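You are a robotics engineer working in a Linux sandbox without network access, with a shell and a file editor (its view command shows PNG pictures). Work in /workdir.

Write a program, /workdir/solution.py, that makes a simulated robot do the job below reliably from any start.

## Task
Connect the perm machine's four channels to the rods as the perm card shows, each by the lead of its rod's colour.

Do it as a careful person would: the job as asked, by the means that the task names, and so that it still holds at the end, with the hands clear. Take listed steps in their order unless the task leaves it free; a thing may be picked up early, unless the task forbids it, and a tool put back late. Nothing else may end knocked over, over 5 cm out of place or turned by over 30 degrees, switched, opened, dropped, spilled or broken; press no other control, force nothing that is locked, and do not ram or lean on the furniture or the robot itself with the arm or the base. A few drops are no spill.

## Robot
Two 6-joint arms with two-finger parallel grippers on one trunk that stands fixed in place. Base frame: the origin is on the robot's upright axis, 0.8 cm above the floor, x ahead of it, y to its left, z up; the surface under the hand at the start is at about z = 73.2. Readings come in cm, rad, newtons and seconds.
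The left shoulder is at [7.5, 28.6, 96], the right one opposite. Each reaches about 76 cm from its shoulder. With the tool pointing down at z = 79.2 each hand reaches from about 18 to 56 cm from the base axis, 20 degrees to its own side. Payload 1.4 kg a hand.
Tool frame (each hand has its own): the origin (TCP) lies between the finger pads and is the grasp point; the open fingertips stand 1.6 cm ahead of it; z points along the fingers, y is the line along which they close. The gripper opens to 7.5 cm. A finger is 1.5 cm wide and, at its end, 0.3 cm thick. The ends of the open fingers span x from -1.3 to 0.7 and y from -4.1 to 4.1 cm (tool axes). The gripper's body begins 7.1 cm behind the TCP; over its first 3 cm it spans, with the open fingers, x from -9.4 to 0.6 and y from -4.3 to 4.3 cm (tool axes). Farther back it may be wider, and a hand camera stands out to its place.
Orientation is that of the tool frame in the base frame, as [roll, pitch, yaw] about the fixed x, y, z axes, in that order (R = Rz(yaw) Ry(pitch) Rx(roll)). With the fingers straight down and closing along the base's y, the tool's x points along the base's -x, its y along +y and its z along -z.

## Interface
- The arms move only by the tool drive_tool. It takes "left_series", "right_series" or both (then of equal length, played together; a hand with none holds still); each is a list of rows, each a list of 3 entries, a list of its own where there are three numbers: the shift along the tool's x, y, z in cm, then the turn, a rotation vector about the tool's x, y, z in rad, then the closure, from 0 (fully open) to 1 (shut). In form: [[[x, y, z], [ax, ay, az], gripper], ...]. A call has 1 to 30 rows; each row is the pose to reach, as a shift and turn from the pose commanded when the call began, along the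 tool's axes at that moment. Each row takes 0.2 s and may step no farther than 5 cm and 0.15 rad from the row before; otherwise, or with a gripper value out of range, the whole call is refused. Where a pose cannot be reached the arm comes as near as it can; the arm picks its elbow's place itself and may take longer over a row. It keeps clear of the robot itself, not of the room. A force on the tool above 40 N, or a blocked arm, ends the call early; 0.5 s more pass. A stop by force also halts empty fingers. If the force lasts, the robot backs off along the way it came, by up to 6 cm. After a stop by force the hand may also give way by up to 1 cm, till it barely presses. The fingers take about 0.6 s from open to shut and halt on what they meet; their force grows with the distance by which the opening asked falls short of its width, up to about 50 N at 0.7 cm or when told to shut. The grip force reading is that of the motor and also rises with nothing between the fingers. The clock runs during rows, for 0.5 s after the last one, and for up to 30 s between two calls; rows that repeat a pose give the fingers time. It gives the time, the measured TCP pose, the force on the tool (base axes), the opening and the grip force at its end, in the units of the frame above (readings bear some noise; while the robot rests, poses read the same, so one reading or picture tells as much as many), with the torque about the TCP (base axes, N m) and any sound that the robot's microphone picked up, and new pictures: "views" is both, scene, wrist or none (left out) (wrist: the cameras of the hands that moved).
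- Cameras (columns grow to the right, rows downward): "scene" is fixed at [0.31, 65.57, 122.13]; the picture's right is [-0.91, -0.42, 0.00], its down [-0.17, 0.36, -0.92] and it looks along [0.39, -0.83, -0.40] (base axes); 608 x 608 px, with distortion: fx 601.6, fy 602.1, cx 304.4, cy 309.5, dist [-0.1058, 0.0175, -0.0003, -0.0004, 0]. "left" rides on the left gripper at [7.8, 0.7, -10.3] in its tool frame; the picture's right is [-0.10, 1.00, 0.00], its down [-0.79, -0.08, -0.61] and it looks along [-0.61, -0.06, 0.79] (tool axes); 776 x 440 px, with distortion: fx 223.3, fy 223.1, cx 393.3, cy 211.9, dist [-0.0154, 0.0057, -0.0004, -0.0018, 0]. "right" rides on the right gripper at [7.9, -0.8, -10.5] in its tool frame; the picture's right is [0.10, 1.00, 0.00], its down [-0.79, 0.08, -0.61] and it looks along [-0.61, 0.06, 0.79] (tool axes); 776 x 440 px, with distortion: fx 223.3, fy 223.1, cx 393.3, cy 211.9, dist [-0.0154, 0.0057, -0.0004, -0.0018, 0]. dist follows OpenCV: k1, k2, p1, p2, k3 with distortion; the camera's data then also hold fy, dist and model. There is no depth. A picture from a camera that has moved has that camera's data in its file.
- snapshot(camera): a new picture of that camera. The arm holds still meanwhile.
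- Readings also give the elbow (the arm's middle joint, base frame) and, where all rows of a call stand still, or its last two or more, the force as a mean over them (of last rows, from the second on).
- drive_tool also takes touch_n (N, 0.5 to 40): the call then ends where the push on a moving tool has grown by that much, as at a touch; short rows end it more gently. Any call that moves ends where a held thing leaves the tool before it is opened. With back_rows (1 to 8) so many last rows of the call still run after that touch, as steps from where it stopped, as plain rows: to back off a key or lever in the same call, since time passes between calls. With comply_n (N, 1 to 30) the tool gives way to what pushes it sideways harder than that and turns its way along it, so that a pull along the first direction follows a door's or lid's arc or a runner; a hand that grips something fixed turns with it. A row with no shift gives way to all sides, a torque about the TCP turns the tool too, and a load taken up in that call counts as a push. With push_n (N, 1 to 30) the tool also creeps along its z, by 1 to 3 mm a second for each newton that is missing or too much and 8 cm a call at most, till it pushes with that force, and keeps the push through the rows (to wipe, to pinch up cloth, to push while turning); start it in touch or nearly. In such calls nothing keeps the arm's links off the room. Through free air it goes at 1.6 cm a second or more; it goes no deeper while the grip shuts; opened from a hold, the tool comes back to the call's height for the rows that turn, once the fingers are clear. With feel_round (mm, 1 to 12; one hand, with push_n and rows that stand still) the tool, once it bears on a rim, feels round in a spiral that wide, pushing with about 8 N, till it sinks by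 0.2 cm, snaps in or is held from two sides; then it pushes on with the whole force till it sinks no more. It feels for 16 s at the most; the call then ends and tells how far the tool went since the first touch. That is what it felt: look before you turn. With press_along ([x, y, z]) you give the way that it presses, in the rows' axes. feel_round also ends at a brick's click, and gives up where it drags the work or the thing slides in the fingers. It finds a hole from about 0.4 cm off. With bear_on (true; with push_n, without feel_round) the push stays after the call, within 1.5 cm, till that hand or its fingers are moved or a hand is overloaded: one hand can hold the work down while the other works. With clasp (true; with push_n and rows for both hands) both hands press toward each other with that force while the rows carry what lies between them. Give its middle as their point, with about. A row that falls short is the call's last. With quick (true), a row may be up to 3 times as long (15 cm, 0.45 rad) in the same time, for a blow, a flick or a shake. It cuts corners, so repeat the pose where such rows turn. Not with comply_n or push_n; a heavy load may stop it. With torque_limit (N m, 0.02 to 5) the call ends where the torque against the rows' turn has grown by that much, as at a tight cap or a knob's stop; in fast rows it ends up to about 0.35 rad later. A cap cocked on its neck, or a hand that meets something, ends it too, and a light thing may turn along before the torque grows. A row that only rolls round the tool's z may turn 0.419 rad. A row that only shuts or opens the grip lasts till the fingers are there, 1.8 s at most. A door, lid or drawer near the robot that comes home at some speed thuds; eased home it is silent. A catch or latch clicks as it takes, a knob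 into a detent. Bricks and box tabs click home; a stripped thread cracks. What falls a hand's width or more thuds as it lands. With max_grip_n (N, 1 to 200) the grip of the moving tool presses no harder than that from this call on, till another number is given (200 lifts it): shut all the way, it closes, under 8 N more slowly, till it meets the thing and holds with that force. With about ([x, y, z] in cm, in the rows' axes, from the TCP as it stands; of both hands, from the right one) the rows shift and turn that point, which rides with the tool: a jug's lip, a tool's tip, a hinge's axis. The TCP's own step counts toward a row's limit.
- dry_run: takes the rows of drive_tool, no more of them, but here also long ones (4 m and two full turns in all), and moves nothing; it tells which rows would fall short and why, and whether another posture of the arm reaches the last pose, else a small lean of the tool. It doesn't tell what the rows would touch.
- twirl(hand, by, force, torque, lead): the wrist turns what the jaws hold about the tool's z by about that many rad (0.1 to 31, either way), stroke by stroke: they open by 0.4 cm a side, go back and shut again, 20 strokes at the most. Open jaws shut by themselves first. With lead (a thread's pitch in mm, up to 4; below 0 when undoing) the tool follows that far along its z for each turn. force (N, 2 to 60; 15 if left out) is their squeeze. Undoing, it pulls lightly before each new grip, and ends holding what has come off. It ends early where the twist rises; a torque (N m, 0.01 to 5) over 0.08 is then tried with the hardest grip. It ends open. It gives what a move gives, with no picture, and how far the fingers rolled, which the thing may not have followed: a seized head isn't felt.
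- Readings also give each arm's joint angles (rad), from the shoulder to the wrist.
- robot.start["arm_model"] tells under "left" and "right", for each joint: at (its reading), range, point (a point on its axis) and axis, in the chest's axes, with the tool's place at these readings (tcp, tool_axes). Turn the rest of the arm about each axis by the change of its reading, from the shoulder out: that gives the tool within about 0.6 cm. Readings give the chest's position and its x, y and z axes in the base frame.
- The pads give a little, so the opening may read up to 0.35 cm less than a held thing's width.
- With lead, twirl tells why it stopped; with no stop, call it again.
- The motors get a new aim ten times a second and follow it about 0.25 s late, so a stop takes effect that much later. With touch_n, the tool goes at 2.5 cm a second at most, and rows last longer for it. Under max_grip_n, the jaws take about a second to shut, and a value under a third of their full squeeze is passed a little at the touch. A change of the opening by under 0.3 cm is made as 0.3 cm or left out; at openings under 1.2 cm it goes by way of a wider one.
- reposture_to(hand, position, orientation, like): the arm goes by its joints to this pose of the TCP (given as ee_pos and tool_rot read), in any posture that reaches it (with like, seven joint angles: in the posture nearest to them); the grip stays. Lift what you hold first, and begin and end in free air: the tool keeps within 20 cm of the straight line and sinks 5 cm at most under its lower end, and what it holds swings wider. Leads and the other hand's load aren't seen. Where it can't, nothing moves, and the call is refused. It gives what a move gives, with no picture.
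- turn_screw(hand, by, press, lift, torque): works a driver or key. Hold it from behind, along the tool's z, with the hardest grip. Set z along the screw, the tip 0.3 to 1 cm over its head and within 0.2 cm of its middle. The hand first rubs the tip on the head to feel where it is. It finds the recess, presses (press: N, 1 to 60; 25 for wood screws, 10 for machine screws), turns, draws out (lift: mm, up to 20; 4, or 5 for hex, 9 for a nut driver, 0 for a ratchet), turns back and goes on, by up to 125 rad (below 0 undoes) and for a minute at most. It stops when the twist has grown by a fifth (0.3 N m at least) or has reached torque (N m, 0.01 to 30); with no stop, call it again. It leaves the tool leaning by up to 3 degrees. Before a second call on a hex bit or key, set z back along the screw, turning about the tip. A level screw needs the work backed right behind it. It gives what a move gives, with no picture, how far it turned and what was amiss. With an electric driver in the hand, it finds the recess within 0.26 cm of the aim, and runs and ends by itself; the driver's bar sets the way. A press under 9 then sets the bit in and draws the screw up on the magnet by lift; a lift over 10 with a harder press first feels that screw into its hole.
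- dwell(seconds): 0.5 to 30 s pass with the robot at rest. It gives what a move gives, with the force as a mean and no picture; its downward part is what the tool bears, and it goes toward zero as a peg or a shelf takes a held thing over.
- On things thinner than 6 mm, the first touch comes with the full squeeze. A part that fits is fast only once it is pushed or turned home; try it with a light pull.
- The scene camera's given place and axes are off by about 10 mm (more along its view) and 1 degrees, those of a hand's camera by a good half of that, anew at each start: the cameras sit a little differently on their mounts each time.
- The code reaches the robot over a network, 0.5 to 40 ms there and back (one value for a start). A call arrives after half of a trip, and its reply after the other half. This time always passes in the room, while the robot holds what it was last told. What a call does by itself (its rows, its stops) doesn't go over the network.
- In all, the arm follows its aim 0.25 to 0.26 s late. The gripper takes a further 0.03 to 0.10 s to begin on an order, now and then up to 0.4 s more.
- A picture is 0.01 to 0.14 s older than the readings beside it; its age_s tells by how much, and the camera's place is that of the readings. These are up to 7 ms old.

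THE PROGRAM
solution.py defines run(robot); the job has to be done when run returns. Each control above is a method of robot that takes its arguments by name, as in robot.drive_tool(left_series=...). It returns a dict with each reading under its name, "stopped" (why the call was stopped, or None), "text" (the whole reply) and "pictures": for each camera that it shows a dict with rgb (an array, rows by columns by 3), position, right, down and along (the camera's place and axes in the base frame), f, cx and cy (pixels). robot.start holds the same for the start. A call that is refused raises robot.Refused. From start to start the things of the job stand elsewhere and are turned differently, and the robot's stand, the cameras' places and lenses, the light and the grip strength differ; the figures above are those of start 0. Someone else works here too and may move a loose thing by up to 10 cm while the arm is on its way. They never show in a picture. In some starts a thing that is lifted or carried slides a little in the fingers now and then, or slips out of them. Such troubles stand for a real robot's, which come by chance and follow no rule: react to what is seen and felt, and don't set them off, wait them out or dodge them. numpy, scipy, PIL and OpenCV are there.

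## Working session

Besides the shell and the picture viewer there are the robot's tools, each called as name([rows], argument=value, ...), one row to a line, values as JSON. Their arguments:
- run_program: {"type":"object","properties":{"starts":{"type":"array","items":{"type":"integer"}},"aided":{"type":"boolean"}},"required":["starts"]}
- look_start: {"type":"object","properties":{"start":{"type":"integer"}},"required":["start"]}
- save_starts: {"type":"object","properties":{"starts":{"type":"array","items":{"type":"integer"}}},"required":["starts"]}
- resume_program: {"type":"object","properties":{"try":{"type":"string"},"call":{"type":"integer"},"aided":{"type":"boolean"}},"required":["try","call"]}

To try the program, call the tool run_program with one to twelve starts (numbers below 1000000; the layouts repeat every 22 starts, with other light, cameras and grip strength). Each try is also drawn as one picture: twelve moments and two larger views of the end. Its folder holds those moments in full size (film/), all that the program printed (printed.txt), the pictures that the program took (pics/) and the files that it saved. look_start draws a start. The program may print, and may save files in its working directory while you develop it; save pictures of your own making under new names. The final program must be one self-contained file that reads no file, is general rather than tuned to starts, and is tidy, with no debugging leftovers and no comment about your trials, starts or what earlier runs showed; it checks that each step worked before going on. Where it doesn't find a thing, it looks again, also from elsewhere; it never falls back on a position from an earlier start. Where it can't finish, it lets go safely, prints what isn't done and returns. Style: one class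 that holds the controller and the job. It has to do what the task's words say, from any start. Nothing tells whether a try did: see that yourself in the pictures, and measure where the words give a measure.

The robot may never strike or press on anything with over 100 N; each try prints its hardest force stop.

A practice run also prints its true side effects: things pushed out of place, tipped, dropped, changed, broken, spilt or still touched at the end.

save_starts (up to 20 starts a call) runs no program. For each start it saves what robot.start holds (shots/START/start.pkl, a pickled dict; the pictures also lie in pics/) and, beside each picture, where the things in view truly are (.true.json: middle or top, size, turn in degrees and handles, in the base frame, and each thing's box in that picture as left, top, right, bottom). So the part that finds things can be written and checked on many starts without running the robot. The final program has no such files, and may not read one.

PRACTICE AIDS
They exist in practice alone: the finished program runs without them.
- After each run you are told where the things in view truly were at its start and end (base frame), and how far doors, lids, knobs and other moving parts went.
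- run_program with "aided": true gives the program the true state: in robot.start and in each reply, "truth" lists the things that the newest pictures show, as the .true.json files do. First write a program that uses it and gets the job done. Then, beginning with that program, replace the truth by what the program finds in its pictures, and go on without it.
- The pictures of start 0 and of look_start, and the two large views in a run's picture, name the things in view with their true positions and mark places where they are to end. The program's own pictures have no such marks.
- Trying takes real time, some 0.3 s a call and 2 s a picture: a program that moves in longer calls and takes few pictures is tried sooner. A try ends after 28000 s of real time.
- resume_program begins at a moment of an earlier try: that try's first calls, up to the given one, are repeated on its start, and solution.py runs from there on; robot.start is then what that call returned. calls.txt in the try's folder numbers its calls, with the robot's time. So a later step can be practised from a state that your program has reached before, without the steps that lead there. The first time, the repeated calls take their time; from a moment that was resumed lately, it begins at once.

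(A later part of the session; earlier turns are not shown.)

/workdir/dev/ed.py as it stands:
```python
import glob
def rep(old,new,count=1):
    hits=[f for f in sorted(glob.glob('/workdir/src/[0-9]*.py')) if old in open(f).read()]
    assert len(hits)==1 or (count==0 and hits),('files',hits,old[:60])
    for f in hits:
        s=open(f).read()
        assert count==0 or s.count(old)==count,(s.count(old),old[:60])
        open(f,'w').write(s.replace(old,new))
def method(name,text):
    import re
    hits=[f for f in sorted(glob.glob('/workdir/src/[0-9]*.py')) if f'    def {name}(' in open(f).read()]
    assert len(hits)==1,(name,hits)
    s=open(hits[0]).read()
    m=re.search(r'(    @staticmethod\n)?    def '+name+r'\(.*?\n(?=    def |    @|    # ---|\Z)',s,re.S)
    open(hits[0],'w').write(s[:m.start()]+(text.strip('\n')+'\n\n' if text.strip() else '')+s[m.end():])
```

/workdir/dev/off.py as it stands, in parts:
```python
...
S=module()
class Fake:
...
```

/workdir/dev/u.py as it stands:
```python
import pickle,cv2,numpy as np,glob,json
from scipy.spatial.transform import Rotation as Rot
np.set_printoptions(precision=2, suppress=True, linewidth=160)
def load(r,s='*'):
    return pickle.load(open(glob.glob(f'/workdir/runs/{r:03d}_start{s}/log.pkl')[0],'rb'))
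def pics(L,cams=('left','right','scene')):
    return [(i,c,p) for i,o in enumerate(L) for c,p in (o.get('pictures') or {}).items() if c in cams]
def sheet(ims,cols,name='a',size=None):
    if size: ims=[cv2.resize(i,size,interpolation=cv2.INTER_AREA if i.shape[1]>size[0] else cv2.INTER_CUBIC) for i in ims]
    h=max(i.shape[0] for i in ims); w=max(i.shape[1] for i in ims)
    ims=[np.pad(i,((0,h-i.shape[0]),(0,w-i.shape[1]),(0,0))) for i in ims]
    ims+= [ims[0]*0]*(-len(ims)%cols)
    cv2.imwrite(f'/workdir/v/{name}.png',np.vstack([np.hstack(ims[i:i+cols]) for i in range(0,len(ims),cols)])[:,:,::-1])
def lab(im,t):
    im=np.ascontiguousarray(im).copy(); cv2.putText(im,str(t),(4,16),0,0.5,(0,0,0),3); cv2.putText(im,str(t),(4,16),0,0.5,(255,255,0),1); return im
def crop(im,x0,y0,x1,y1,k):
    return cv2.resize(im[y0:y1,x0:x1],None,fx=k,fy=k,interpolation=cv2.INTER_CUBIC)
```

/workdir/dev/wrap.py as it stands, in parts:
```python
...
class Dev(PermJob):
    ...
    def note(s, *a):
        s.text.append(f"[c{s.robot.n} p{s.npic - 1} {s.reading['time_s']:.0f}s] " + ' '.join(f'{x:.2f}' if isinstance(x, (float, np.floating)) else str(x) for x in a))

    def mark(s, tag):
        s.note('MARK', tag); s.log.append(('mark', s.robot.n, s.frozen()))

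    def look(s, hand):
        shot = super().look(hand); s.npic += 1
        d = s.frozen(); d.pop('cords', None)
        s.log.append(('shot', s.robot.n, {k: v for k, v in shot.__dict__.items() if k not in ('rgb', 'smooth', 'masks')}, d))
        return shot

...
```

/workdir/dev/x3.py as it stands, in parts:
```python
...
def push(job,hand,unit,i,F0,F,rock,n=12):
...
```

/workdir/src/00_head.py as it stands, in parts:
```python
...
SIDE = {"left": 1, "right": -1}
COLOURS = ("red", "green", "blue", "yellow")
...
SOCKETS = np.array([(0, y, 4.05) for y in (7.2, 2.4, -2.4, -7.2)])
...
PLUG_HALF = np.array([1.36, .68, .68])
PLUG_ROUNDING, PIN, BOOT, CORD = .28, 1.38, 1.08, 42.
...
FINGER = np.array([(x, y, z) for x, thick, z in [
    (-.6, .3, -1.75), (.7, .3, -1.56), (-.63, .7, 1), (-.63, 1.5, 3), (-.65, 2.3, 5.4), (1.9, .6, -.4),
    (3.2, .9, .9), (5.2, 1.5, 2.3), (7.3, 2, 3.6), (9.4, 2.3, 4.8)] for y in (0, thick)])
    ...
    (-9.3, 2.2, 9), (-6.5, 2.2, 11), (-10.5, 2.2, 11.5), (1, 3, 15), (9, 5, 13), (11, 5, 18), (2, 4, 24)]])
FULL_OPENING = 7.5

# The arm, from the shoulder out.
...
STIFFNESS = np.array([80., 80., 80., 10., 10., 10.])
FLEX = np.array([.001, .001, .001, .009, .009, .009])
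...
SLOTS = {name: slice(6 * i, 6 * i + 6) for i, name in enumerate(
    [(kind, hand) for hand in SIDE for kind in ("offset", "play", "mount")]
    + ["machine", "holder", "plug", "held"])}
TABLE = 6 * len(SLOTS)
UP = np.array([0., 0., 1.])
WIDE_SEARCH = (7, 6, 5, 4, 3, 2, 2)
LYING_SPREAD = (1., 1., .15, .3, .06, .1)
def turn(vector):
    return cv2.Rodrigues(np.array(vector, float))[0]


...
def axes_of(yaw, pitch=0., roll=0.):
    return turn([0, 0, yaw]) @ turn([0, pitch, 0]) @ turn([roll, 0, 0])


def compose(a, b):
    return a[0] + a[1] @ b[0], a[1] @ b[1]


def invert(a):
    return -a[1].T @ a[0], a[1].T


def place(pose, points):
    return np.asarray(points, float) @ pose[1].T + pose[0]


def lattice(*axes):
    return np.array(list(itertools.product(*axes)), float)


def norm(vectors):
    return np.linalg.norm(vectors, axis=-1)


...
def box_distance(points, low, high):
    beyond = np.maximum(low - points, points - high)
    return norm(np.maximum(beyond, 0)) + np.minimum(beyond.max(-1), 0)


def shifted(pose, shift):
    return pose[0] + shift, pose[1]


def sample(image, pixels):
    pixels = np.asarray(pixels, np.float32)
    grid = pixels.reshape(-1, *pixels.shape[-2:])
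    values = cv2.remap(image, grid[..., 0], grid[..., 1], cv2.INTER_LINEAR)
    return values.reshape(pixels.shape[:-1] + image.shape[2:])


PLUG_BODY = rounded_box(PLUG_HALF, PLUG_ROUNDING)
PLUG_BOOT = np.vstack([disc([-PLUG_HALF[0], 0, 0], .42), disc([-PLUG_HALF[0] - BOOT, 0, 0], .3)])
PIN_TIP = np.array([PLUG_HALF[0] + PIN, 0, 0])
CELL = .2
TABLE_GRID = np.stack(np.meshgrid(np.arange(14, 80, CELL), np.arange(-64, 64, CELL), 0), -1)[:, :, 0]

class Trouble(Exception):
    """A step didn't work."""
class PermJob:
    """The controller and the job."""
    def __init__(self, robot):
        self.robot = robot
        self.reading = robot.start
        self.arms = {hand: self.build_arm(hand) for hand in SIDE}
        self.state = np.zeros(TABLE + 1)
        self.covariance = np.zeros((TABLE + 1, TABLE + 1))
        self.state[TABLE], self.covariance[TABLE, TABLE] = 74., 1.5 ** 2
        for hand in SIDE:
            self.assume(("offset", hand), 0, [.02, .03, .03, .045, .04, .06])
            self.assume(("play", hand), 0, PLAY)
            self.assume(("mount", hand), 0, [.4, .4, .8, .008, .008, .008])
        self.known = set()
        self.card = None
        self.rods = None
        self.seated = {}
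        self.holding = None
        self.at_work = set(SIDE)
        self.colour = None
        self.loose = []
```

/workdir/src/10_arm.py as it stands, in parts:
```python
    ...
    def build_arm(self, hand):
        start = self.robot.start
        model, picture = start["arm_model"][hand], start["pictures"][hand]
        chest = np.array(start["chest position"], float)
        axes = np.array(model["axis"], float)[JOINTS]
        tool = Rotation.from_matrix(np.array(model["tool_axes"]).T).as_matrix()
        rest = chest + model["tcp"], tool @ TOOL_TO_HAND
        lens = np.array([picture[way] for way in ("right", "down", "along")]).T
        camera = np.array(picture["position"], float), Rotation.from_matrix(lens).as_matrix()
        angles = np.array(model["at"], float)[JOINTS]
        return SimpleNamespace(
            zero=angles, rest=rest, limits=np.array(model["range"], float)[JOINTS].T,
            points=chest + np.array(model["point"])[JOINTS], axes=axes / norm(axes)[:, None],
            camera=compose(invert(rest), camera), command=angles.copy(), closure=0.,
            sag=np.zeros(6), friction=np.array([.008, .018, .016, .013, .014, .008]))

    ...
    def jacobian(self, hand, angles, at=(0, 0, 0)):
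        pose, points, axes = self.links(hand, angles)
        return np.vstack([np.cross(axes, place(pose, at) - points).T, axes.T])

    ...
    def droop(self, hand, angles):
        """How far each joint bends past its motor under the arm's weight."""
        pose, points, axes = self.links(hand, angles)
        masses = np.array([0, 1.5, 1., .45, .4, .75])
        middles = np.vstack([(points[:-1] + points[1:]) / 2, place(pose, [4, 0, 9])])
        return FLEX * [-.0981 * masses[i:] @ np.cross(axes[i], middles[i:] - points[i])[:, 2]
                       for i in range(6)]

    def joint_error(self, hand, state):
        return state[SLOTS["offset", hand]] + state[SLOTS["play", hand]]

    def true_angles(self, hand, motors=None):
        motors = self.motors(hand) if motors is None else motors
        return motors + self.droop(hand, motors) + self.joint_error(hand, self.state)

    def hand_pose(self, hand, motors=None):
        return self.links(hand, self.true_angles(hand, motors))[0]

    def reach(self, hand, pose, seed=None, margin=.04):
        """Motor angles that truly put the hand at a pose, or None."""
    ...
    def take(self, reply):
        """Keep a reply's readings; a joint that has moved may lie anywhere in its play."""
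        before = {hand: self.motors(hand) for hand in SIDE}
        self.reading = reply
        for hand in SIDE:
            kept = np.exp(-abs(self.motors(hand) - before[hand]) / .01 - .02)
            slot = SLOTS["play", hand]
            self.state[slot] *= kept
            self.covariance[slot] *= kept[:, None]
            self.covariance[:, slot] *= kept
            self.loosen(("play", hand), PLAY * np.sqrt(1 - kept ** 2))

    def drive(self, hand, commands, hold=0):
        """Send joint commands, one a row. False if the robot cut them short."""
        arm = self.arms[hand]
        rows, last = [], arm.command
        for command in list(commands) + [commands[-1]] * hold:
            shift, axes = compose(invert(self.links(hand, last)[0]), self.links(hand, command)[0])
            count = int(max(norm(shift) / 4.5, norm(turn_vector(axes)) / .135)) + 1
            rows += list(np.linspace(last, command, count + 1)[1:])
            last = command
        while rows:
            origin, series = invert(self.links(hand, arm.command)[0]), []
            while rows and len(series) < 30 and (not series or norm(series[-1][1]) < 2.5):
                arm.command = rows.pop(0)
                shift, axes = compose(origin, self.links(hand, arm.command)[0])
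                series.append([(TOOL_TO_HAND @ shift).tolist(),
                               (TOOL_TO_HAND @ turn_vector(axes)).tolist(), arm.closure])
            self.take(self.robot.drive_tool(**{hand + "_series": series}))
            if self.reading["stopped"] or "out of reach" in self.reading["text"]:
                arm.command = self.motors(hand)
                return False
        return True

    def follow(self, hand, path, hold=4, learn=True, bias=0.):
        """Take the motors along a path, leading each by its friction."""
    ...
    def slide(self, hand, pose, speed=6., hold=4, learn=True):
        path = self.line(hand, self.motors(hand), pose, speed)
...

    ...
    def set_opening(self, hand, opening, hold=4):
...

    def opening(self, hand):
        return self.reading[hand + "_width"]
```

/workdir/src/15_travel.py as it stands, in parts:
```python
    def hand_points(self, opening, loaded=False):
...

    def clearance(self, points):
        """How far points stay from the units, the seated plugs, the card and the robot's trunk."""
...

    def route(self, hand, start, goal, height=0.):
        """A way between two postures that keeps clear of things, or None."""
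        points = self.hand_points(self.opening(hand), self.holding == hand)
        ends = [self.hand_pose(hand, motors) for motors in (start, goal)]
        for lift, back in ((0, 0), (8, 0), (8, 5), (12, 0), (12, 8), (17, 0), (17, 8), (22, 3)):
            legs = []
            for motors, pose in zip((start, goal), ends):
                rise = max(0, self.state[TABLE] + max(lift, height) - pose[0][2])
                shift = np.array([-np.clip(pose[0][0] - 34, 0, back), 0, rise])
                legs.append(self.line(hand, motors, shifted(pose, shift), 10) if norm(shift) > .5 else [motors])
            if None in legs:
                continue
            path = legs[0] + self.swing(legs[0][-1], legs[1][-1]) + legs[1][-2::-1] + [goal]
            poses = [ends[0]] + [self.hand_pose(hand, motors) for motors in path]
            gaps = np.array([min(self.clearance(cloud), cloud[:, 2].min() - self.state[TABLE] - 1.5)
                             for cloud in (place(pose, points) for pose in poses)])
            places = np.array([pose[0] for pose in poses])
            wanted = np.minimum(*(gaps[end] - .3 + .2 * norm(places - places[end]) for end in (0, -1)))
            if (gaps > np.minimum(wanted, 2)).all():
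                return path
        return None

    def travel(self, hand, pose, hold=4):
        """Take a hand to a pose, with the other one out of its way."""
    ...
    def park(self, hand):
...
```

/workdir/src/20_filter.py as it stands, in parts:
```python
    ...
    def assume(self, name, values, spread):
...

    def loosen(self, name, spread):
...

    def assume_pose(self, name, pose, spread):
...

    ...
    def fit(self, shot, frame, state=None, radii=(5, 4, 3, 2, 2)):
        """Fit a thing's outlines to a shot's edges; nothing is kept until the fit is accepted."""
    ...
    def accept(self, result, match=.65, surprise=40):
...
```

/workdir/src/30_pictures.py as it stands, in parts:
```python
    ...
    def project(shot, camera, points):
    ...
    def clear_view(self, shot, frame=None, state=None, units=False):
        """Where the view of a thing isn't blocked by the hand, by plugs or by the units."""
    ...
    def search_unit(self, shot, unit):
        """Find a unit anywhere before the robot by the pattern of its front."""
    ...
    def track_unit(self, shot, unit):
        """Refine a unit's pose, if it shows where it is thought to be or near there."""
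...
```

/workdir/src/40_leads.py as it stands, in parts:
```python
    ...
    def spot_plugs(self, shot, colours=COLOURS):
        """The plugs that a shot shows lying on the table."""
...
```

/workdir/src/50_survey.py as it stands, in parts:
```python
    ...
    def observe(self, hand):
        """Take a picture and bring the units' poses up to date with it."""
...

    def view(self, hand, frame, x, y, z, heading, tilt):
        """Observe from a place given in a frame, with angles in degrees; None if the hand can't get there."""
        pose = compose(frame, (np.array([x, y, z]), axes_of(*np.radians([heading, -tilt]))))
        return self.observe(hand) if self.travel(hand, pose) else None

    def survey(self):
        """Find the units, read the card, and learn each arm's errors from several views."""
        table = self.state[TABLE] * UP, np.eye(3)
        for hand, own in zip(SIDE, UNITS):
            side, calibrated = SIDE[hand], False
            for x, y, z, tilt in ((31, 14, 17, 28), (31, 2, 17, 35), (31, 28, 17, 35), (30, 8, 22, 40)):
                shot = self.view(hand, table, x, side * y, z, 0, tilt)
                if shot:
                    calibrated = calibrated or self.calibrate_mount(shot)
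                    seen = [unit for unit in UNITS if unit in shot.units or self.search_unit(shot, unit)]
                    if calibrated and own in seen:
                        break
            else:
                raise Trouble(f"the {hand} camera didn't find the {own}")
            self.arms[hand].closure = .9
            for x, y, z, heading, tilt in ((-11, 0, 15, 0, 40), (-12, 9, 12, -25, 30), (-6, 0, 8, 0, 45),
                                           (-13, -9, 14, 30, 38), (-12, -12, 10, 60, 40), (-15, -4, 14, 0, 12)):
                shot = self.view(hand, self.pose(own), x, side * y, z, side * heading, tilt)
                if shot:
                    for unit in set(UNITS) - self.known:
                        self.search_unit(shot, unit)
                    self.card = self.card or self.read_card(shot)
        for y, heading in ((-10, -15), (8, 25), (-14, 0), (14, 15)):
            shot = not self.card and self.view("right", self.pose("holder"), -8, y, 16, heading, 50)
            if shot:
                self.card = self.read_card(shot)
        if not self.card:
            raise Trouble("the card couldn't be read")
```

```bash
cd /workdir/dev && cut -c1-220 ../runs/010_start0/notes.txt
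```

```text
[c80 p-1 143s] MARK start
[c84 p1 151s] 2 before [-2.2   0.04 -0.06] tip [-2.19  0.16  0.01  0.06  0.12  0.37] ['machine'] True [-0.05  0.01 -1.67 -0.    0.78  0.  ] F [-5.6, -3.2, 1.9] unit [46.83  2.21]
[c86 p2 153s] 0.40 before [-0.42  0.06  0.04] tip [-0.43  0.14  0.04 -0.18  0.25  0.46] ['machine'] True [-0.04  0.02 -1.69 -0.    0.78 -0.  ] F [-4.3, -3.3, 1.6] unit [46.83  2.21]
[c90 p4 159s] F4 r0 True True [ 0.04  0.05 -0.03 -0.43  0.77  0.29] [-0.03  0.02 -1.7 ] [-0.06 44.8  -0.2 ] F [-3.1, 2.0, 2.5] unit [47.05  2.12 -0.02] [ 9.44 -0.27  0.12]
[c92 p5 163s] F4 r1.5 True True [ 0.32  0.05  0.04  0.08 -0.32  0.02] [-0.02  0.03 -1.7 ] [ 0.32 44.89 -0.29] F [-1.9, 1.2, -3.2] unit [47.08  2.28  0.17] [ 9.6  -0.78  0.26]
[c94 p6 166s] F8 r1.5 True True [ 0.58  0.05  0.04  0.12 -0.64  0.09] [-0.05  0.03 -1.69] [ 0.46 45.05 -0.43] F [-3.8, 0.6, -4.0] unit [47.22  2.21  0.16] [ 9.53 -0.91  0.27]
[c96 p7 170s] F8 r2.5 True True [ 0.72  0.07  0.03 -0.14 -0.85  0.25] [-0.05  0.04 -1.67] [ 0.85 45.19 -0.49] F [-6.6, 0.8, -2.8] unit [47.27  2.25  0.24] [ 9.47 -0.83  0.35]
[c98 p8 173s] F12 r1.5 True True [ 0.76  0.08  0.03  0.09 -0.77  0.24] [-0.05  0.04 -1.68] [ 0.95 45.08 -0.57] F [-9.6, -0.5, -4.2] unit [47.4   2.17  0.26] [ 9.26 -0.84  0.41]
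[c100 p9 177s] F12 r2.5 True True [ 0.83  0.08  0.04 -0.02 -0.7   0.3 ] [-0.06  0.04 -1.66] [ 1.21 45.08 -0.58] F [-11.4, -1.2, -3.1] unit [47.36  2.16  0.22] [ 9.25 -0.67  0.38]
[c102 p10 180s] F16 r1.5 True True [ 0.85  0.09  0.04  0.05 -0.55  0.36] [-0.06  0.04 -1.67] [ 1.4  45.06 -0.63] F [-14.3, 0.7, -3.3] unit [47.59  2.19  0.37] [ 9.08 -0.96  0.54]
[c103 p10 184s] SOUND {'heard': 'snap'}
[c104 p11 184s] F16 r2.5 True True [ 1.12  0.08  0.04  0.06 -1.02 -0.14] [-0.06  0.04 -1.67] [ 1.52 45.15 -0.63] F [-12.5, -0.4, -6.7] unit [47.59  2.12  0.33] [ 9.56 -1.06  0.5 ]
[c106 p12 187s] F20 r2 True True [ 1.21  0.1   0.05 -0.35 -1.    0.03] [-0.06  0.05 -1.67] [ 1.76 45.15 -0.63] F [-14.5, -2.1, -4.1] unit [47.9   1.99  0.4 ] [10.39 -1.11  0.62]
[c107 p12 191s] STOP stopped in row 14 (right hand): the arm was blocked; the commanded pose is now the measured one []
[c108 p13 191s] F23 r2 True True [ 1.22  0.11  0.03 -0.47 -0.24  1.21] [-0.07  0.05 -1.66] [ 1.97 45.35 -0.57] F [0.4, 0.9, -1.6] unit [47.42  1.94  0.11] [11.03 -0.3   0.25]
[c109 p13 195s] STOP stopped in row 15 (right hand): the arm was blocked; the commanded pose is now the measured one []
[c110 p14 195s] F23 r3 True True [ 1.2   0.12  0.04 -0.24 -0.67  1.29] [-0.08  0.05 -1.65] [ 2.17 45.24 -0.57] F [-2.1, 0.6, 1.0] unit [47.43  1.87  0.05] [10.97 -0.38  0.23]
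[c112 p15 199s] F0 r0 True True [1.2  0.11 0.03 0.1  0.66 0.28] [-0.08  0.05 -1.65] [ 2.13 45.38 -0.53] F [-6.7, -4.0, 1.8] unit [47.2   1.93 -0.14] [11.14  0.23  0.11]
[c115 p17 203s] F-4 r1.5 True True [1.17 0.12 0.04 0.39 0.67 0.36] [-0.08  0.05 -1.63] [ 2.24 45.37 -0.46] F [4.5, 2.3, 1.4] unit [47.05  1.98 -0.09] [11.54  0.16  0.1 ]
[c117 p18 206s] F-8 r1.5 True True [1.15 0.13 0.04 0.42 0.29 0.7 ] [-0.08  0.06 -1.64] [ 2.51 45.2  -0.4 ] F [7.9, 4.3, 0.1] unit [46.65  2.04 -0.3 ] [12.01  0.53 -0.05]
[c119 p19 210s] F-12 r1.5 True True [1.12 0.13 0.04 0.46 0.29 0.65] [-0.08  0.05 -1.64] [ 2.52 45.22 -0.34] F [11.9, 3.8, 0.4] unit [46.47  1.94 -0.46] [12.08  0.93 -0.3 ]
[c121 p20 214s] F-16 r1.5 True True [0.93 0.14 0.05 0.   0.64 0.67] [-0.08  0.05 -1.64] [ 2.62 45.06 -0.28] F [15.4, 4.1, 2.1] unit [46.18  1.79 -0.67] [12.14  1.41 -0.47]
[c122 p20 217s] SOUND {'heard': 'pop'}
[c123 p21 217s] F-20 r1.5 False False [0.93 0.14 0.05 0.   0.64 0.67] [-0.08  0.05 -1.64] [ 2.62 45.06 -0.28] F [4.9, 3.0, 10.8] unit [37.08 -1.63 -4.9 ] [14.85 17.34 -4.44]
```

```bash
cd /workdir/dev && python - <<'E'
from ed import *
rep('''def sample(image''','''def heading(pose):
    return np.arctan2(pose[1][1, 0], pose[1][0, 0])


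def level(pose):
    return pose[0], axes_of(heading(pose))


def grip(tilt, backward=False):
    """The hand's pose in the frame of a lying plug, with the fingertips just off the table."""
    axes = axes_of(np.pi * backward, -np.radians(tilt))
    tips = FINGER[[0, 2]] @ axes.T
    return np.array([-tips[:, 0].mean(), 0, .15 - PLUG_HALF[2] - tips[:, 2].min()]), axes


def sample(image''')
rep('''FULL_OPENING = 7.5
''','''FULL_OPENING, GRASP_OPENING, HELD_OPENING = 7.5, 2.7, 1.3
WORK_TILT = 45
''')
rep('''PIN_TIP = np.array([PLUG_HALF[0] + PIN, 0, 0])
''','''PIN_TIP = np.array([PLUG_HALF[0] + PIN, 0, 0])
HOME_DEPTH = 1.2
''')
rep("sag=np.zeros(6), friction","sag=np.zeros(6), load=np.zeros(6), friction")
rep('''        return FLEX * [-.0981 * masses[i:] @ np.cross(axes[i], middles[i:] - points[i])[:, 2]
                       for i in range(6)]''','''        weight = [-.0981 * masses[i:] @ np.cross(axes[i], middles[i:] - points[i])[:, 2] for i in range(6)]
        return FLEX * (weight - .75 * self.arms[hand].load)''')
rep("under the arm's weight.","under the arm's weight and its push.")
rep('''        self.reading = reply
''','''        self.reading = reply
        self.sounds += str(reply.get("heard") or "")
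''')
rep('''        self.loose = []
''','''        self.loose = []
        self.cords = None
        self.sounds = ""
        self.attempts = []
''')
rep('''                arm.command = self.motors(hand)
''','''                arm.command, arm.load = self.motors(hand), np.zeros(6)
''')
rep("def route(self, hand, start, goal, height=0.):","def route(self, hand, start, goal):")
rep("((0, 0), (8, 0), (8, 5),","((7.5, 0), (8, 5),")
rep("max(lift, height)","lift")
rep("def view(self, hand, frame, x, y, z, heading, tilt):","def view(self, hand, frame, x, y, z, yaw, tilt):")
rep("np.radians([heading, -tilt])","np.radians([yaw, -tilt])")
rep("for x, y, z, heading, tilt in ((-11, 0, 15, 0, 40), (-12, 9, 12, -25, 30), (-6, 0, 8, 0, 45),\n    ","for x, y, z, yaw, tilt in ((-11, 0, 15, 0, 40), (-12, 9, 12, -25, 30), (-6, 0, 8, 0, 45),\n")
rep("side * heading, tilt)","side * yaw, tilt)")
rep("for y, heading in","for y, yaw in")
rep("16, heading, 50)","16, yaw, 50)")
E
cat >> ../src/50_survey.py <<'E'
    def bench(self):
        """A frame on the table between the two units' fronts."""
        return (self.pose("machine")[0] + self.pose("holder")[0]) / 2, np.eye(3)

    def scan(self, wanted):
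        """Look over the table until the loose plugs of these colours are found."""
        first = min(self.at_work, default="left")
        other = "left" if first == "right" else "right"
        frame = self.bench()[0] * [0, 1, 1] + [self.bench()[0][0] / 2 + 9, 0, 0], np.eye(3)
        views = [(first, 0, 8, 15, 0, 8), (first, 0, -6, 13, -25, 22), (first, 0, 26, 14, 15, 10),
                 (other, 0, 20, 14, 0, 8), (other, 4, 34, 16, -30, 20), (other, -5, 0, 14, 30, 15),
                 (first, 4, 36, 16, -30, 20)]
        self.loose, covered = [], np.zeros(TABLE_GRID.shape[:2], bool)
        for number, (hand, x, y, z, yaw, tilt) in enumerate(views):
            self.arms[hand].closure = .9
            shot = self.view(hand, frame, x, y * SIDE[hand], z, yaw * SIDE[hand], tilt)
            if shot is None:
                continue
            for plug in self.spot_plugs(shot):
                twins = [old for old in self.loose if old.colour == plug.colour and norm(old.pose[0] - plug.pose[0]) < 3]
                if all(plug.quality > old.quality for old in twins):
                    self.loose = [old for old in self.loose if not any(old is twin for twin in twins)] + [plug]
            pixels = self.project(shot, self.camera(shot), TABLE_GRID + (self.state[TABLE] + .3) * UP)
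            covered |= sample(sum(shot.masks.values()) * self.clear_view(shot, units=True), pixels) > .4
            found = [plug.colour for plug in self.loose]
            if all(found.count(colour) >= len(self.open_sockets(colour)) for colour in (wanted if number else COLOURS)):
                break
        self.cords = cv2.distanceTransform(np.uint8(~covered), cv2.DIST_L2, 5) * CELL
        self.note("scan", number, " ".join(f"{p.colour[0]}({p.pose[0][0]:.1f},{p.pose[0][1]:.1f},{np.degrees(heading(p.pose)):.0f})" for p in self.loose))  #D

    def room(self, points):
        """How far points on the table lie from the nearest lead."""
        return sample(self.cords, (points - TABLE_GRID[0, 0])[..., :2] / CELL)

E
cat > ../src/60_plan.py <<'E'
    # ------------------------------------------------------------------ planning

    def sockets(self, colour):
        return [("machine", self.card.index(colour)), ("holder", self.rods.index(colour))]

    def open_sockets(self, colour):
        return [socket for socket in self.sockets(colour) if socket not in self.seated]

    def socket_pose(self, socket, depth):
        """The pose of a plug whose pin is this deep in a socket."""
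        return compose(self.pose(socket[0]), self.seat(socket[1], PIN - depth))

    def push_torques(self, hand, motors, socket):
        """The joint torques for each newton of push along a socket."""
        return self.jacobian(hand, motors, (2, 0, -3.6))[:3].T @ self.pose(socket[0])[1][:, 0] / 100

    def serving_cost(self, hand, socket):
        """How awkward it is for a hand to push a plug into a socket; infinite if it can't."""
        motors = self.reach(hand, compose(self.socket_pose(socket, HOME_DEPTH + 2), grip(WORK_TILT)), margin=.12)
        if motors is None or motors[2] < .5:
            return np.inf
        pushing = motors + 22 * self.push_torques(hand, motors, socket) / STIFFNESS
        low, high = self.arms[hand].limits
        return motors[0] ** 2 if ((pushing > low + .1) & (pushing < high - .1)).all() else np.inf

    def grasp_cost(self, hand, pose, hold, plug):
        """How risky it is to take a plug in this pose with this hold; infinite if the hand can't."""
        target = compose(level(pose), hold)
        motors = self.reach(hand, target, margin=.07)
        if motors is None or motors[2] < .4 or self.reach(hand, shifted(target, 6 * UP), motors, .06) is None:
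            return np.inf
        points = place(target, self.hand_points(GRASP_OPENING))
        gap = self.clearance(points)
        others = [box_distance(place(invert(other.pose), points), -PLUG_HALF - [BOOT, 0, 0], PLUG_HALF + [PIN, 0, 0]).min()
                  for other in self.loose if other is not plug]
        return np.inf if gap < .3 else .5 / gap + 2 * np.clip(.5 - min(others, default=1), 0, 1)

    def tried(self, plug, key):
        return sum(old == key and norm(where - plug.pose[0]) < 5 for old, where in self.attempts)

    def staging(self, hand, hold, plug, socket):
        """The cost and the pose of the handiest clear spot from which a plug can go to its socket."""
        middle = self.bench()[0]
        spots = lattice(np.arange(max(30, middle[0] - 20), middle[0] + 4, 2.), middle[1] + np.arange(-38, 39, 2.),
                        np.radians(np.arange(-100, 101, 20)))
        ahead = np.c_[np.cos(spots[:, 2]), np.sin(spots[:, 2])]
        aside = ahead[:, ::-1] * [-1, 1]
        room = np.min([self.room((spots[:, :2] + x * ahead + y * aside)[None])[0]
                       for x, y in ((-2, 0), (0, -1), (0, 1), (2, 0))], 0)
        moves = spots[:, :2] - plug.pose[0][:2]
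        turning = abs((spots[:, 2] - heading(plug.pose) + np.pi) % (2 * np.pi) - np.pi)
        slack = np.maximum(-moves @ plug.pose[1][:2, 0], 0)
        costs = .7 * turning + .04 * norm(moves) + .05 * slack + np.maximum(1.5 - room, 0)
        for other in set(self.sockets(plug.colour)) & set(self.seated):
            anchor = place(self.socket_pose(other, HOME_DEPTH), [-5, 0, 0])[:2]
            costs[norm(spots[:, :2] - 5 * ahead - anchor) > CORD - 9] = np.inf
        servers = [server for server in SIDE if self.serving_cost(server, socket) < np.inf]
        for i in np.argsort(costs)[:700]:
            origin = np.array([*spots[i, :2], self.state[TABLE] + PLUG_HALF[2]])
            poses = [(origin, axes_of(spots[i, 2] + spring)) for spring in (0, .4, -.4)]
            if costs[i] < np.inf and any(
                    abs(spots[i, 2] - self.bearing(server, origin)) < 1.75
                    and all(self.grasp_cost(server, pose, grip(WORK_TILT), plug) < .6 for pose in poses[::-1])
                    for server in servers) and self.grasp_cost(hand, poses[0], hold, plug) < .6:
                return costs[i], poses[0]
        return np.inf, None

    def bearing(self, hand, point):
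        outward = point - self.arms[hand].points[0]
        return np.arctan2(outward[1], outward[0])

    def options(self, colour):
        """The ways to go on with a lead: plug an end in, or first lay it where that can be done."""
        sockets = self.open_sockets(colour)
        plugs = sorted((plug for plug in self.loose if plug.colour == colour), key=lambda plug: -plug.quality)
        plugs = sorted(plugs[:len(sockets)], key=lambda plug: -plug.pose[0][1])
        if len(plugs) == 1 and len(sockets) == 2 and heading(plugs[0].pose) < 0:
            sockets = sockets[1:]
        steps = []
        for (plug, socket), hand in itertools.product(zip(plugs, sockets), SIDE):
            cost = self.serving_cost(hand, socket) + self.grasp_cost(hand, plug.pose, grip(WORK_TILT), plug)
            steps.append(SimpleNamespace(cost=cost, hand=hand, plug=plug, socket=socket, direct=True,
                                         hold=grip(WORK_TILT), key=(colour, hand, "direct")))
            for tilt, backward in itertools.product((0, 20, 40), (False, True)):
                cost = 2.5 + tilt / 200 + self.grasp_cost(hand, plug.pose, grip(tilt, backward), plug)
                steps.append(SimpleNamespace(cost=cost + .3 * self.bearing(hand, plug.pose[0]) ** 2, hand=hand, plug=plug,
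                                             socket=socket, direct=False, hold=grip(tilt, backward),
                                             key=(colour, hand, tilt, backward)))
        for step in steps:
            step.cost += 1.2 * self.tried(step.plug, step.key)
        return [step for step in steps if step.cost < np.inf]

    def choose(self, colours):
        """The best next step. A lead that is begun comes first, then those whose plugs lie before the sockets."""
        steps = []
        for colour in colours:
            near = min((norm(place(self.pose(unit), SOCKETS) - plug.pose[0]).min()
                        for unit in UNITS for plug in self.loose if plug.colour == colour), default=0)
            for step in self.options(colour):
                step.cost += .35 * min(near, 16) - 4 * (len(self.open_sockets(colour)) == 1)
                steps.append(step)
        for step in sorted(steps, key=lambda step: step.cost):
            step.spot = None if step.direct else self.staging(step.hand, step.hold, step.plug, step.socket)[1]
            if step.direct or step.spot:
                return step
        return None

E
cat > ../src/70_handle.py <<'E'
    # ------------------------------------------------------------------ handling a plug

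    def settle(self, hand, pose, back, tolerance):
        """Slide to a pose; where friction leaves the hand off it, draw back and aim off by as much."""
        aim = pose
        for again in (True, True, False):
            if not self.slide(hand, aim, 3.5):
                raise Trouble("the hand was stopped on its way")
            miss = self.hand_pose(hand)[0] - pose[0]
            self.note("settle", miss @ level(pose)[1])  #D
            if not again or (abs(miss @ level(pose)[1]) < tolerance).all():
                return
            aim = shifted(aim, -.6 * np.clip(miss, -.5, .5))
            self.slide(hand, shifted(aim, back), hold=1, learn=False)

    def finger_place(self, shot, hold):
        """A shift of the hold that keeps the fingertips off the cords beside the plug."""
        lowest = min(place(hold, FINGER[[0, 2]]), key=lambda point: point[2])
        camera = compose(invert(level(self.pose("plug"))), self.camera(shot))
        cords = sum(shot.masks.values())
        body = np.int32(self.project(shot, self.camera(shot, "plug"), PLUG_BODY * 1.15).round())
        cv2.fillConvexPoly(cords, cv2.convexHull(body), 0)
        sweep = lattice(lowest[0] + np.linspace(-.4, .4, 5), (-1.5, -1.25, -1, 1, 1.25, 1.5), [-.45])
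        blocked, along = min((sample(cords, self.project(shot, camera, sweep + [x, 0, 0])).mean() + .03 * abs(x), x)
                             for x in (0, -.4, .3))
        self.note("finger place", blocked, along)  #D
        return np.array([along, 0, 0]) if blocked < .04 else np.array([0, 0, .33])

    def pick(self, hand, plug, hold):
        """Take a lying plug, looking at it again on the way down."""
        self.arms[hand].closure = 1 - GRASP_OPENING / FULL_OPENING
        if not self.travel(hand, shifted(compose(level(plug.pose), hold), 6 * UP)):
            raise Trouble("the hand didn't get over the plug")
        shot = self.observe(hand)
        seen = [new for new in self.spot_plugs(shot, [plug.colour]) if norm(new.pose[0] - plug.pose[0]) < 2.5]
        if not seen:
            raise Trouble("the plug isn't where it was")
        pose = seen[0].pose
        if seen[0].sure < plug.sure and pose[1][:, 0] @ plug.pose[1][:, 0] < 0:
            pose = compose(pose, (np.zeros(3), axes_of(np.pi)))
        if pose[1][:, 0] @ plug.pose[1][:, 0] < .9:
            raise Trouble("the plug has turned")
        self.assume_pose("plug", level(pose), LYING_SPREAD)
        self.accept(self.fit(shot, "plug"))
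        hold = shifted(hold, self.finger_place(shot, hold))
        if not self.slide(hand, shifted(compose(level(self.pose("plug")), hold), 2 * UP)):
            raise Trouble("the hand can't get down to the plug")
        shot = self.observe(hand)
        if not self.accept(self.fit(shot, "plug"), .5):
            raise Trouble("the plug doesn't show between the fingers")
        self.note("plug", self.state[SLOTS["plug"]])  #D
        self.settle(hand, compose(level(self.pose("plug")), hold), 1.6 * UP, (.3, .3, .14))
        self.take_hold(hand)
        self.slide(hand, shifted(self.hand_pose(hand), 4 * UP), hold=2)
        self.check_hold(self.observe(hand))

    def take_hold(self, hand):
        """Shut the fingers on the plug between them."""
        self.set_opening(hand, 0, 5)
        self.note("width", self.opening(hand), self.reading[hand + "_finger_force"])  #D
        if abs(self.opening(hand) - HELD_OPENING) > .2:
            raise Trouble("the fingers didn't shut on the plug alone")
        origin, axes = compose(invert(self.hand_pose(hand)), self.pose("plug"))
        yaw = np.pi * (axes[1, 1] < 0)
        pitch = np.arctan2(-axes[2, 0], np.cos(yaw) * axes[0, 0])
        self.assume("held", [origin[0], 0, origin[2], yaw, pitch, 0], [.2, .06, .2, .015, .05, .015])
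        self.holding = hand

    def check_hold(self, shot):
        """Measure how the plug lies in the fingers, as it may have slid."""
        if self.opening(shot.hand) < HELD_OPENING - .4:
            self.holding = None
            raise Trouble("the plug slipped out of the fingers")
        self.loosen("held", [.05, .015, .05, .008, .02, .003])
        result = self.fit(shot, "held")
        self.note("held", result.count, result.match, result.surprise, getattr(result, "state", self.state)[SLOTS["held"]], self.opening(shot.hand))  #D
        if self.accept(result, .6, 12):
            return
        self.loosen("held", [.3, .02, .3, .01, .12, .01])
        result = self.fit(shot, "held", radii=WIDE_SEARCH)
        self.note("held again", result.count, result.match, result.surprise, getattr(result, "state", self.state)[SLOTS["held"]])  #D
        self.accept(result, .5)

    def put_down(self, hand, spot):
        """Lay the held plug on the table and lift the hand off it."""
        target = compose(spot, invert(self.pose("held")))
        lowest = place(target, self.hand_points(HELD_OPENING))[:, 2].min() - self.state[TABLE]
        target = shifted(target, max(.05, .15 - lowest) * UP)
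        if not (self.travel(hand, shifted(target, 2 * UP), 0) and self.slide(hand, target, 3.5)):
            raise Trouble("the plug didn't get to its spot")
        self.let_go(hand)

    def let_go(self, hand, back=0.):
        self.set_opening(hand, GRASP_OPENING)
        self.holding = None
        pose = self.hand_pose(hand)
        self.slide(hand, shifted(pose, level(pose)[1] @ [-back, 0, 4]), hold=0)

    # ------------------------------------------------------------------ plugging in

    def pin_place(self, hand, socket):
        """Where the held plug's tip is from the mouth of a socket: depth, left and up."""
        tip = place(self.hand_pose(hand), place(self.pose("held"), PIN_TIP))
        return place(invert(self.pose(socket[0])), tip) - SOCKETS[socket[1]]

    def aim(self, socket, depth, aside=(0, 0)):
        plug = compose(self.socket_pose(socket, depth), (np.array([0, *aside]), np.eye(3)))
        return compose(plug, invert(self.pose("held")))

    def refind_unit(self, shot, unit):
        """Make sure of a unit that may have been moved."""
        if unit in shot.units:
            return True
        self.loosen(unit, [2, 2, .05, .1, .01, .01])
        return self.track_unit(shot, unit) or self.search_unit(shot, unit)

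    def line_up(self, hand, socket, aside):
        """Bring the held plug's tip to just before a socket."""
        depth = -3.5
        if norm(self.pin_place(hand, socket)) > 4 and not self.travel(hand, shifted(self.aim(socket, depth), 2.5 * UP)):
            raise Trouble("the plug didn't get to its socket")
        for _ in range(8):
            shot = self.observe(hand)
            self.check_hold(shot)
            if not self.refind_unit(shot, socket[0]):
                raise Trouble(f"the {socket[0]} doesn't show")
            tip = self.pin_place(hand, socket)
            self.note("line up", tip)  #D
            miss = norm(tip[1:] - aside)
            if tip[0] > -.8 and miss < .16:
                return
            if self.clearance(place(self.aim(socket, HOME_DEPTH), self.hand_points(HELD_OPENING))) < 0:
                raise Trouble("the plug lies badly in the fingers")
            depth = -.45 if -2.6 < tip[0] < -1 and miss < .8 else -1.8
            move = self.travel if norm(tip) > 7 else self.slide
            if not move(hand, self.aim(socket, depth, aside)):
                raise Trouble("the plug didn't get to its socket")
        if miss > .4:
            raise Trouble("the plug doesn't line up with its socket")

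    def press(self, hand, socket, force, rock, rest, circle=0., rows=12):
        """Push the plug along its socket while rocking it about the pin, or circling with the tip."""
        arm, motors = self.arms[hand], self.motors(hand)
        depth = self.pin_place(hand, socket)[0]
        seat = self.socket_pose(socket, depth + .1 * np.sign(force))
        seat = np.array([*seat[0][:2], rest[0][2]]), axes_of(heading(seat) - heading(rest)) @ rest[1]
        pivot = PIN_TIP - [max(depth, 0) / 2, 0, 0]
        loads = np.linspace(arm.load, force * self.push_torques(hand, motors, socket), 6)[np.minimum(np.arange(rows) + 1, 5)]
        path = []
        for row, arm.load in enumerate(loads, 1):
            round_way = np.array([0, np.cos(row * np.pi / 3), np.sin(row * np.pi / 3)]) * min(1, (rows - row) / 3)
            lean = turn(np.radians(rock) * round_way)
            plug = compose(seat, (pivot - lean @ pivot + circle * round_way, lean))
            motors = self.reach(hand, compose(plug, invert(self.pose("held"))), motors, 0)
            if motors is None:
                raise Trouble("the arm can't push any farther")
            path.append(motors)
        self.follow(hand, path, 1, False, loads / STIFFNESS)

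    def gauge(self, hand, socket, camera):
        """The pin's depth, with the unit free to have gone along with the plug since `camera` was seen."""
        shot = self.look(hand)
        self.check_hold(shot)
        unit = socket[0]
        for pose in (compose(self.camera(shot), invert(camera)), self.pose(unit)):
            self.assume_pose(unit, pose, [.6, .3, .3, .04, .04, .03])
            if self.track_unit(shot, unit):
                break
        self.note("gauge", self.pin_place(hand, socket), "unit", self.state[SLOTS[unit]][:3], np.degrees(self.state[SLOTS[unit]][3:]), "F", self.reading[hand + "_force"])  #D
        return self.pin_place(hand, socket)[0], self.camera(shot, unit)

    def push_home(self, hand, socket, aside):
        """Work the lined-up plug in until it snaps; if it won't, draw it out again."""
        unit = socket[0]
        rest, standing = self.socket_pose(socket, HOME_DEPTH), self.state[SLOTS[unit]].copy()
        self.slide(hand, self.aim(socket, .35, aside), 1.5, 1, False)
        camera = self.camera(SimpleNamespace(hand=hand, angles=self.true_angles(hand) - self.joint_error(hand, self.state)), unit)
        earlier, depth, home = len(self.sounds), 0, False
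        try:
            for force, circle in ((4, 0), (4, .15), (5, .3)):
                self.press(hand, socket, force, 1.5, rest, circle)
                depth, camera = self.gauge(hand, socket, camera)
                if depth > .25:
                    break
            for force, rock in ((8, 2), (12, 2.5), (15, 2.5), (18, 2.5), (20, 3), (22, 3), (24, 3.5), (26, 3.5)):
                if depth < (.05 if force < 10 else .3):
                    break
                self.note("press", force)  #D
                self.press(hand, socket, force, rock, rest)
                home = "snap" in self.sounds[earlier:]
                depth, camera = self.gauge(hand, socket, camera)
                if home:
                    self.press(hand, socket, min(force, 14), 1, rest, rows=6)
                    break
            self.press(hand, socket, 0, 0, rest, rows=6)
            for force in (3, 5, 7, 9, 11):
                if home or depth < .3:
                    break
                self.press(hand, socket, -force, 2, rest)
                depth, camera = self.gauge(hand, socket, camera)
        finally:
            if self.arms[hand].load.any():
                self.arms[hand].load = np.zeros(6)
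                self.drive(hand, np.linspace(self.arms[hand].command, self.motors(hand), 5)[1:])
            standing[[0, 1, 3]] = self.state[SLOTS[unit]][[0, 1, 3]]
            self.assume(unit, standing, [.6, .6, .08, .04, .012, .01])
        return home

    def plug_in(self, hand, socket):
        for aside in ((0, 0), (0, .2), (0, -.2)):
            self.line_up(hand, socket, aside)
            self.mark("lined up")  #D
            if self.push_home(hand, socket, aside):
                self.let_go(hand, 1.5)
                self.seated[socket] = self.colour
                return
            self.slide(hand, self.aim(socket, -2), 3)
        raise Trouble("the plug didn't go home")

E
cat > ../src/80_job.py <<'E'
    # ------------------------------------------------------------------ the job

    def recover(self, step):
        """After a step has failed, lay down what the hand holds and lift the hand clear."""
        hand = step.hand
        if self.holding == hand and self.opening(hand) > HELD_OPENING - .4:
            step.plug.pose = compose(self.hand_pose(hand), self.pose("held"))
            spot = self.staging(hand, step.hold, step.plug, step.socket)[1]
            try:
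                if spot:
                    return self.put_down(hand, spot)
            except Trouble:
                pass
        self.let_go(hand)

    def work(self):
        self.survey()
        self.wire()

    def wire(self):
        for _ in range(40):
            self.mark("step")  #D
            colours = [colour for colour in self.card if self.open_sockets(colour)]
            if not colours:
                break
            self.scan([colour for colour in colours if len(self.open_sockets(colour)) == 1] or colours)
            step = self.choose(colours)
            if step is None:
                self.note("NO STEP")  #D
                break
            self.note("STEP", step.key, step.socket, step.cost, step.plug.pose[0], step.spot and (step.spot[0], round(np.degrees(heading(step.spot)))))  #D
            self.attempts.append((step.key, step.plug.pose[0]))
            try:
                self.pick(step.hand, step.plug, step.hold)
                if step.direct:
                    self.plug_in(step.hand, step.socket)
                else:
                    self.put_down(step.hand, step.spot)
            except Trouble as trouble:
                self.note("TROUBLE", trouble)  #D
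                self.recover(step)
        for hand in sorted(self.at_work):
            self.park(hand)
        print("seated", len(self.seated), self.sounds)  #D


def run(robot):
    PermJob(robot).work()
E
cat > t14.py <<'E'
from off import *
def truth(s):
    T=[]
    for f in glob.glob(f'/workdir/shots/{s}/pics/*.true.json'):
        for t in json.load(open(f))['things']:
            if not any(t['name']==o['name'] and t['centre']==o['centre'] for o in T): T.append(t)
    return T
def fake(s):
    job=S.PermJob(Fake(pickle.load(open(f'/workdir/shots/{s}/start.pkl','rb')))); T=truth(s); job.note=print
    job.card=['blue','green','yellow','red']; job.rods=['green','red','blue','yellow']
    for t in T:
        u={'perm machine':'machine','perm rod holder':'holder'}.get(t['name'])
        if u:
            a=np.radians(t['yaw']+90); job.state[-1]=t['foot_top_z'][0]; job.assume(u,[t['centre'][0]-6*np.cos(a),t['centre'][1]-6*np.sin(a),0,a,0,0],np.zeros(6)); job.known.add(u)
    for t in T:
        if 'plug' in t['name']:
            c=t['name'].split()[0]; lead=[x for x in T if x['name']==c+' lead']; a=np.radians(t['yaw']+90)
            if lead and np.sin(a)*(t['centre'][1]-lead[0]['centre'][1])<0: a+=np.pi
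            job.loose.append(S.SimpleNamespace(colour=c,pose=(np.array(t['centre']),S.axes_of(a)),quality=1,sure=2))
    job.cords=np.full(S.TABLE_GRID.shape[:2],5,np.float32)
    return job
if __name__=='__main__':
  for s in range(22):
    job=fake(s); o=[]
    if len(job.known)<2: print(s,'unit missing'); continue
    for p in job.loose:
        st=[x for x in job.options(p.colour) if x.plug is p]
        b=min(st,key=lambda x:x.cost) if st else None
        o.append(f"{p.colour[0]}{p.pose[0][0]:.0f},{p.pose[0][1]:.0f}:"+('NONE' if b is None else b.hand[0].upper()+('d' if b.direct else 'r')+f'{b.cost:.1f}'))
    t=time.time(); c=job.choose(job.card)
    print(s,job.pose('machine')[0][:2].round(),job.pose('holder')[0][:2].round(),*o,c.key,round(time.time()-t,1),''.join(str(sum((job.serving_cost(h,(u,i))<99)*k for h,k in (('left',1),('right',2)))) for u in S.UNITS for i in range(4)))
E
python t14.py
```

```text
0 [47.  2.] [ 48. -23.] r28,5:Rd0.4 r35,-41:Rd0.1 b31,20:Rd0.9 b37,-27:Rd0.1 y39,1:Rd0.8 y52,-43:Rr2.6 g38,14:Rd0.9 g43,-32:Rd0.6 ('green', 'right', 'direct') 0.4 33333222
1 [47.  7.] [ 50. -18.] r25,22:Rd0.6 r32,-24:Rr2.6 b30,18:Rd1.0 b37,-28:Rd0.1 y37,6:Rd0.8 y53,-37:Rr2.6 g34,24:Rd0.9 g45,-21:Rd0.5 ('green', 'right', 'direct') 0.4 33333222
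2 [56.  1.] [ 53. -23.] r40,7:Rd0.3 r35,-39:Rd0.1 b53,23:Ld0.4 b40,-21:Rr2.6 y46,21:Rd0.4 y46,-24:Rr2.6 g47,14:Rd0.6 g47,-32:Rd0.5 ('green', 'right', 'direct') 0.4 33332222Traceback (most recent call last):
  File "/workdir/dev/t14.py", line 30, in <module>
    t=time.time(); c=job.choose(job.card)
                     ~~~~~~~~~~^^^^^^^^^^
  File "sol", line 954, in choose
  File "sol", line 899, in staging
  File "sol", line 850, in room
ValueError: operands could not be broadcast together with shapes (1,5148,2) (3,) 
```

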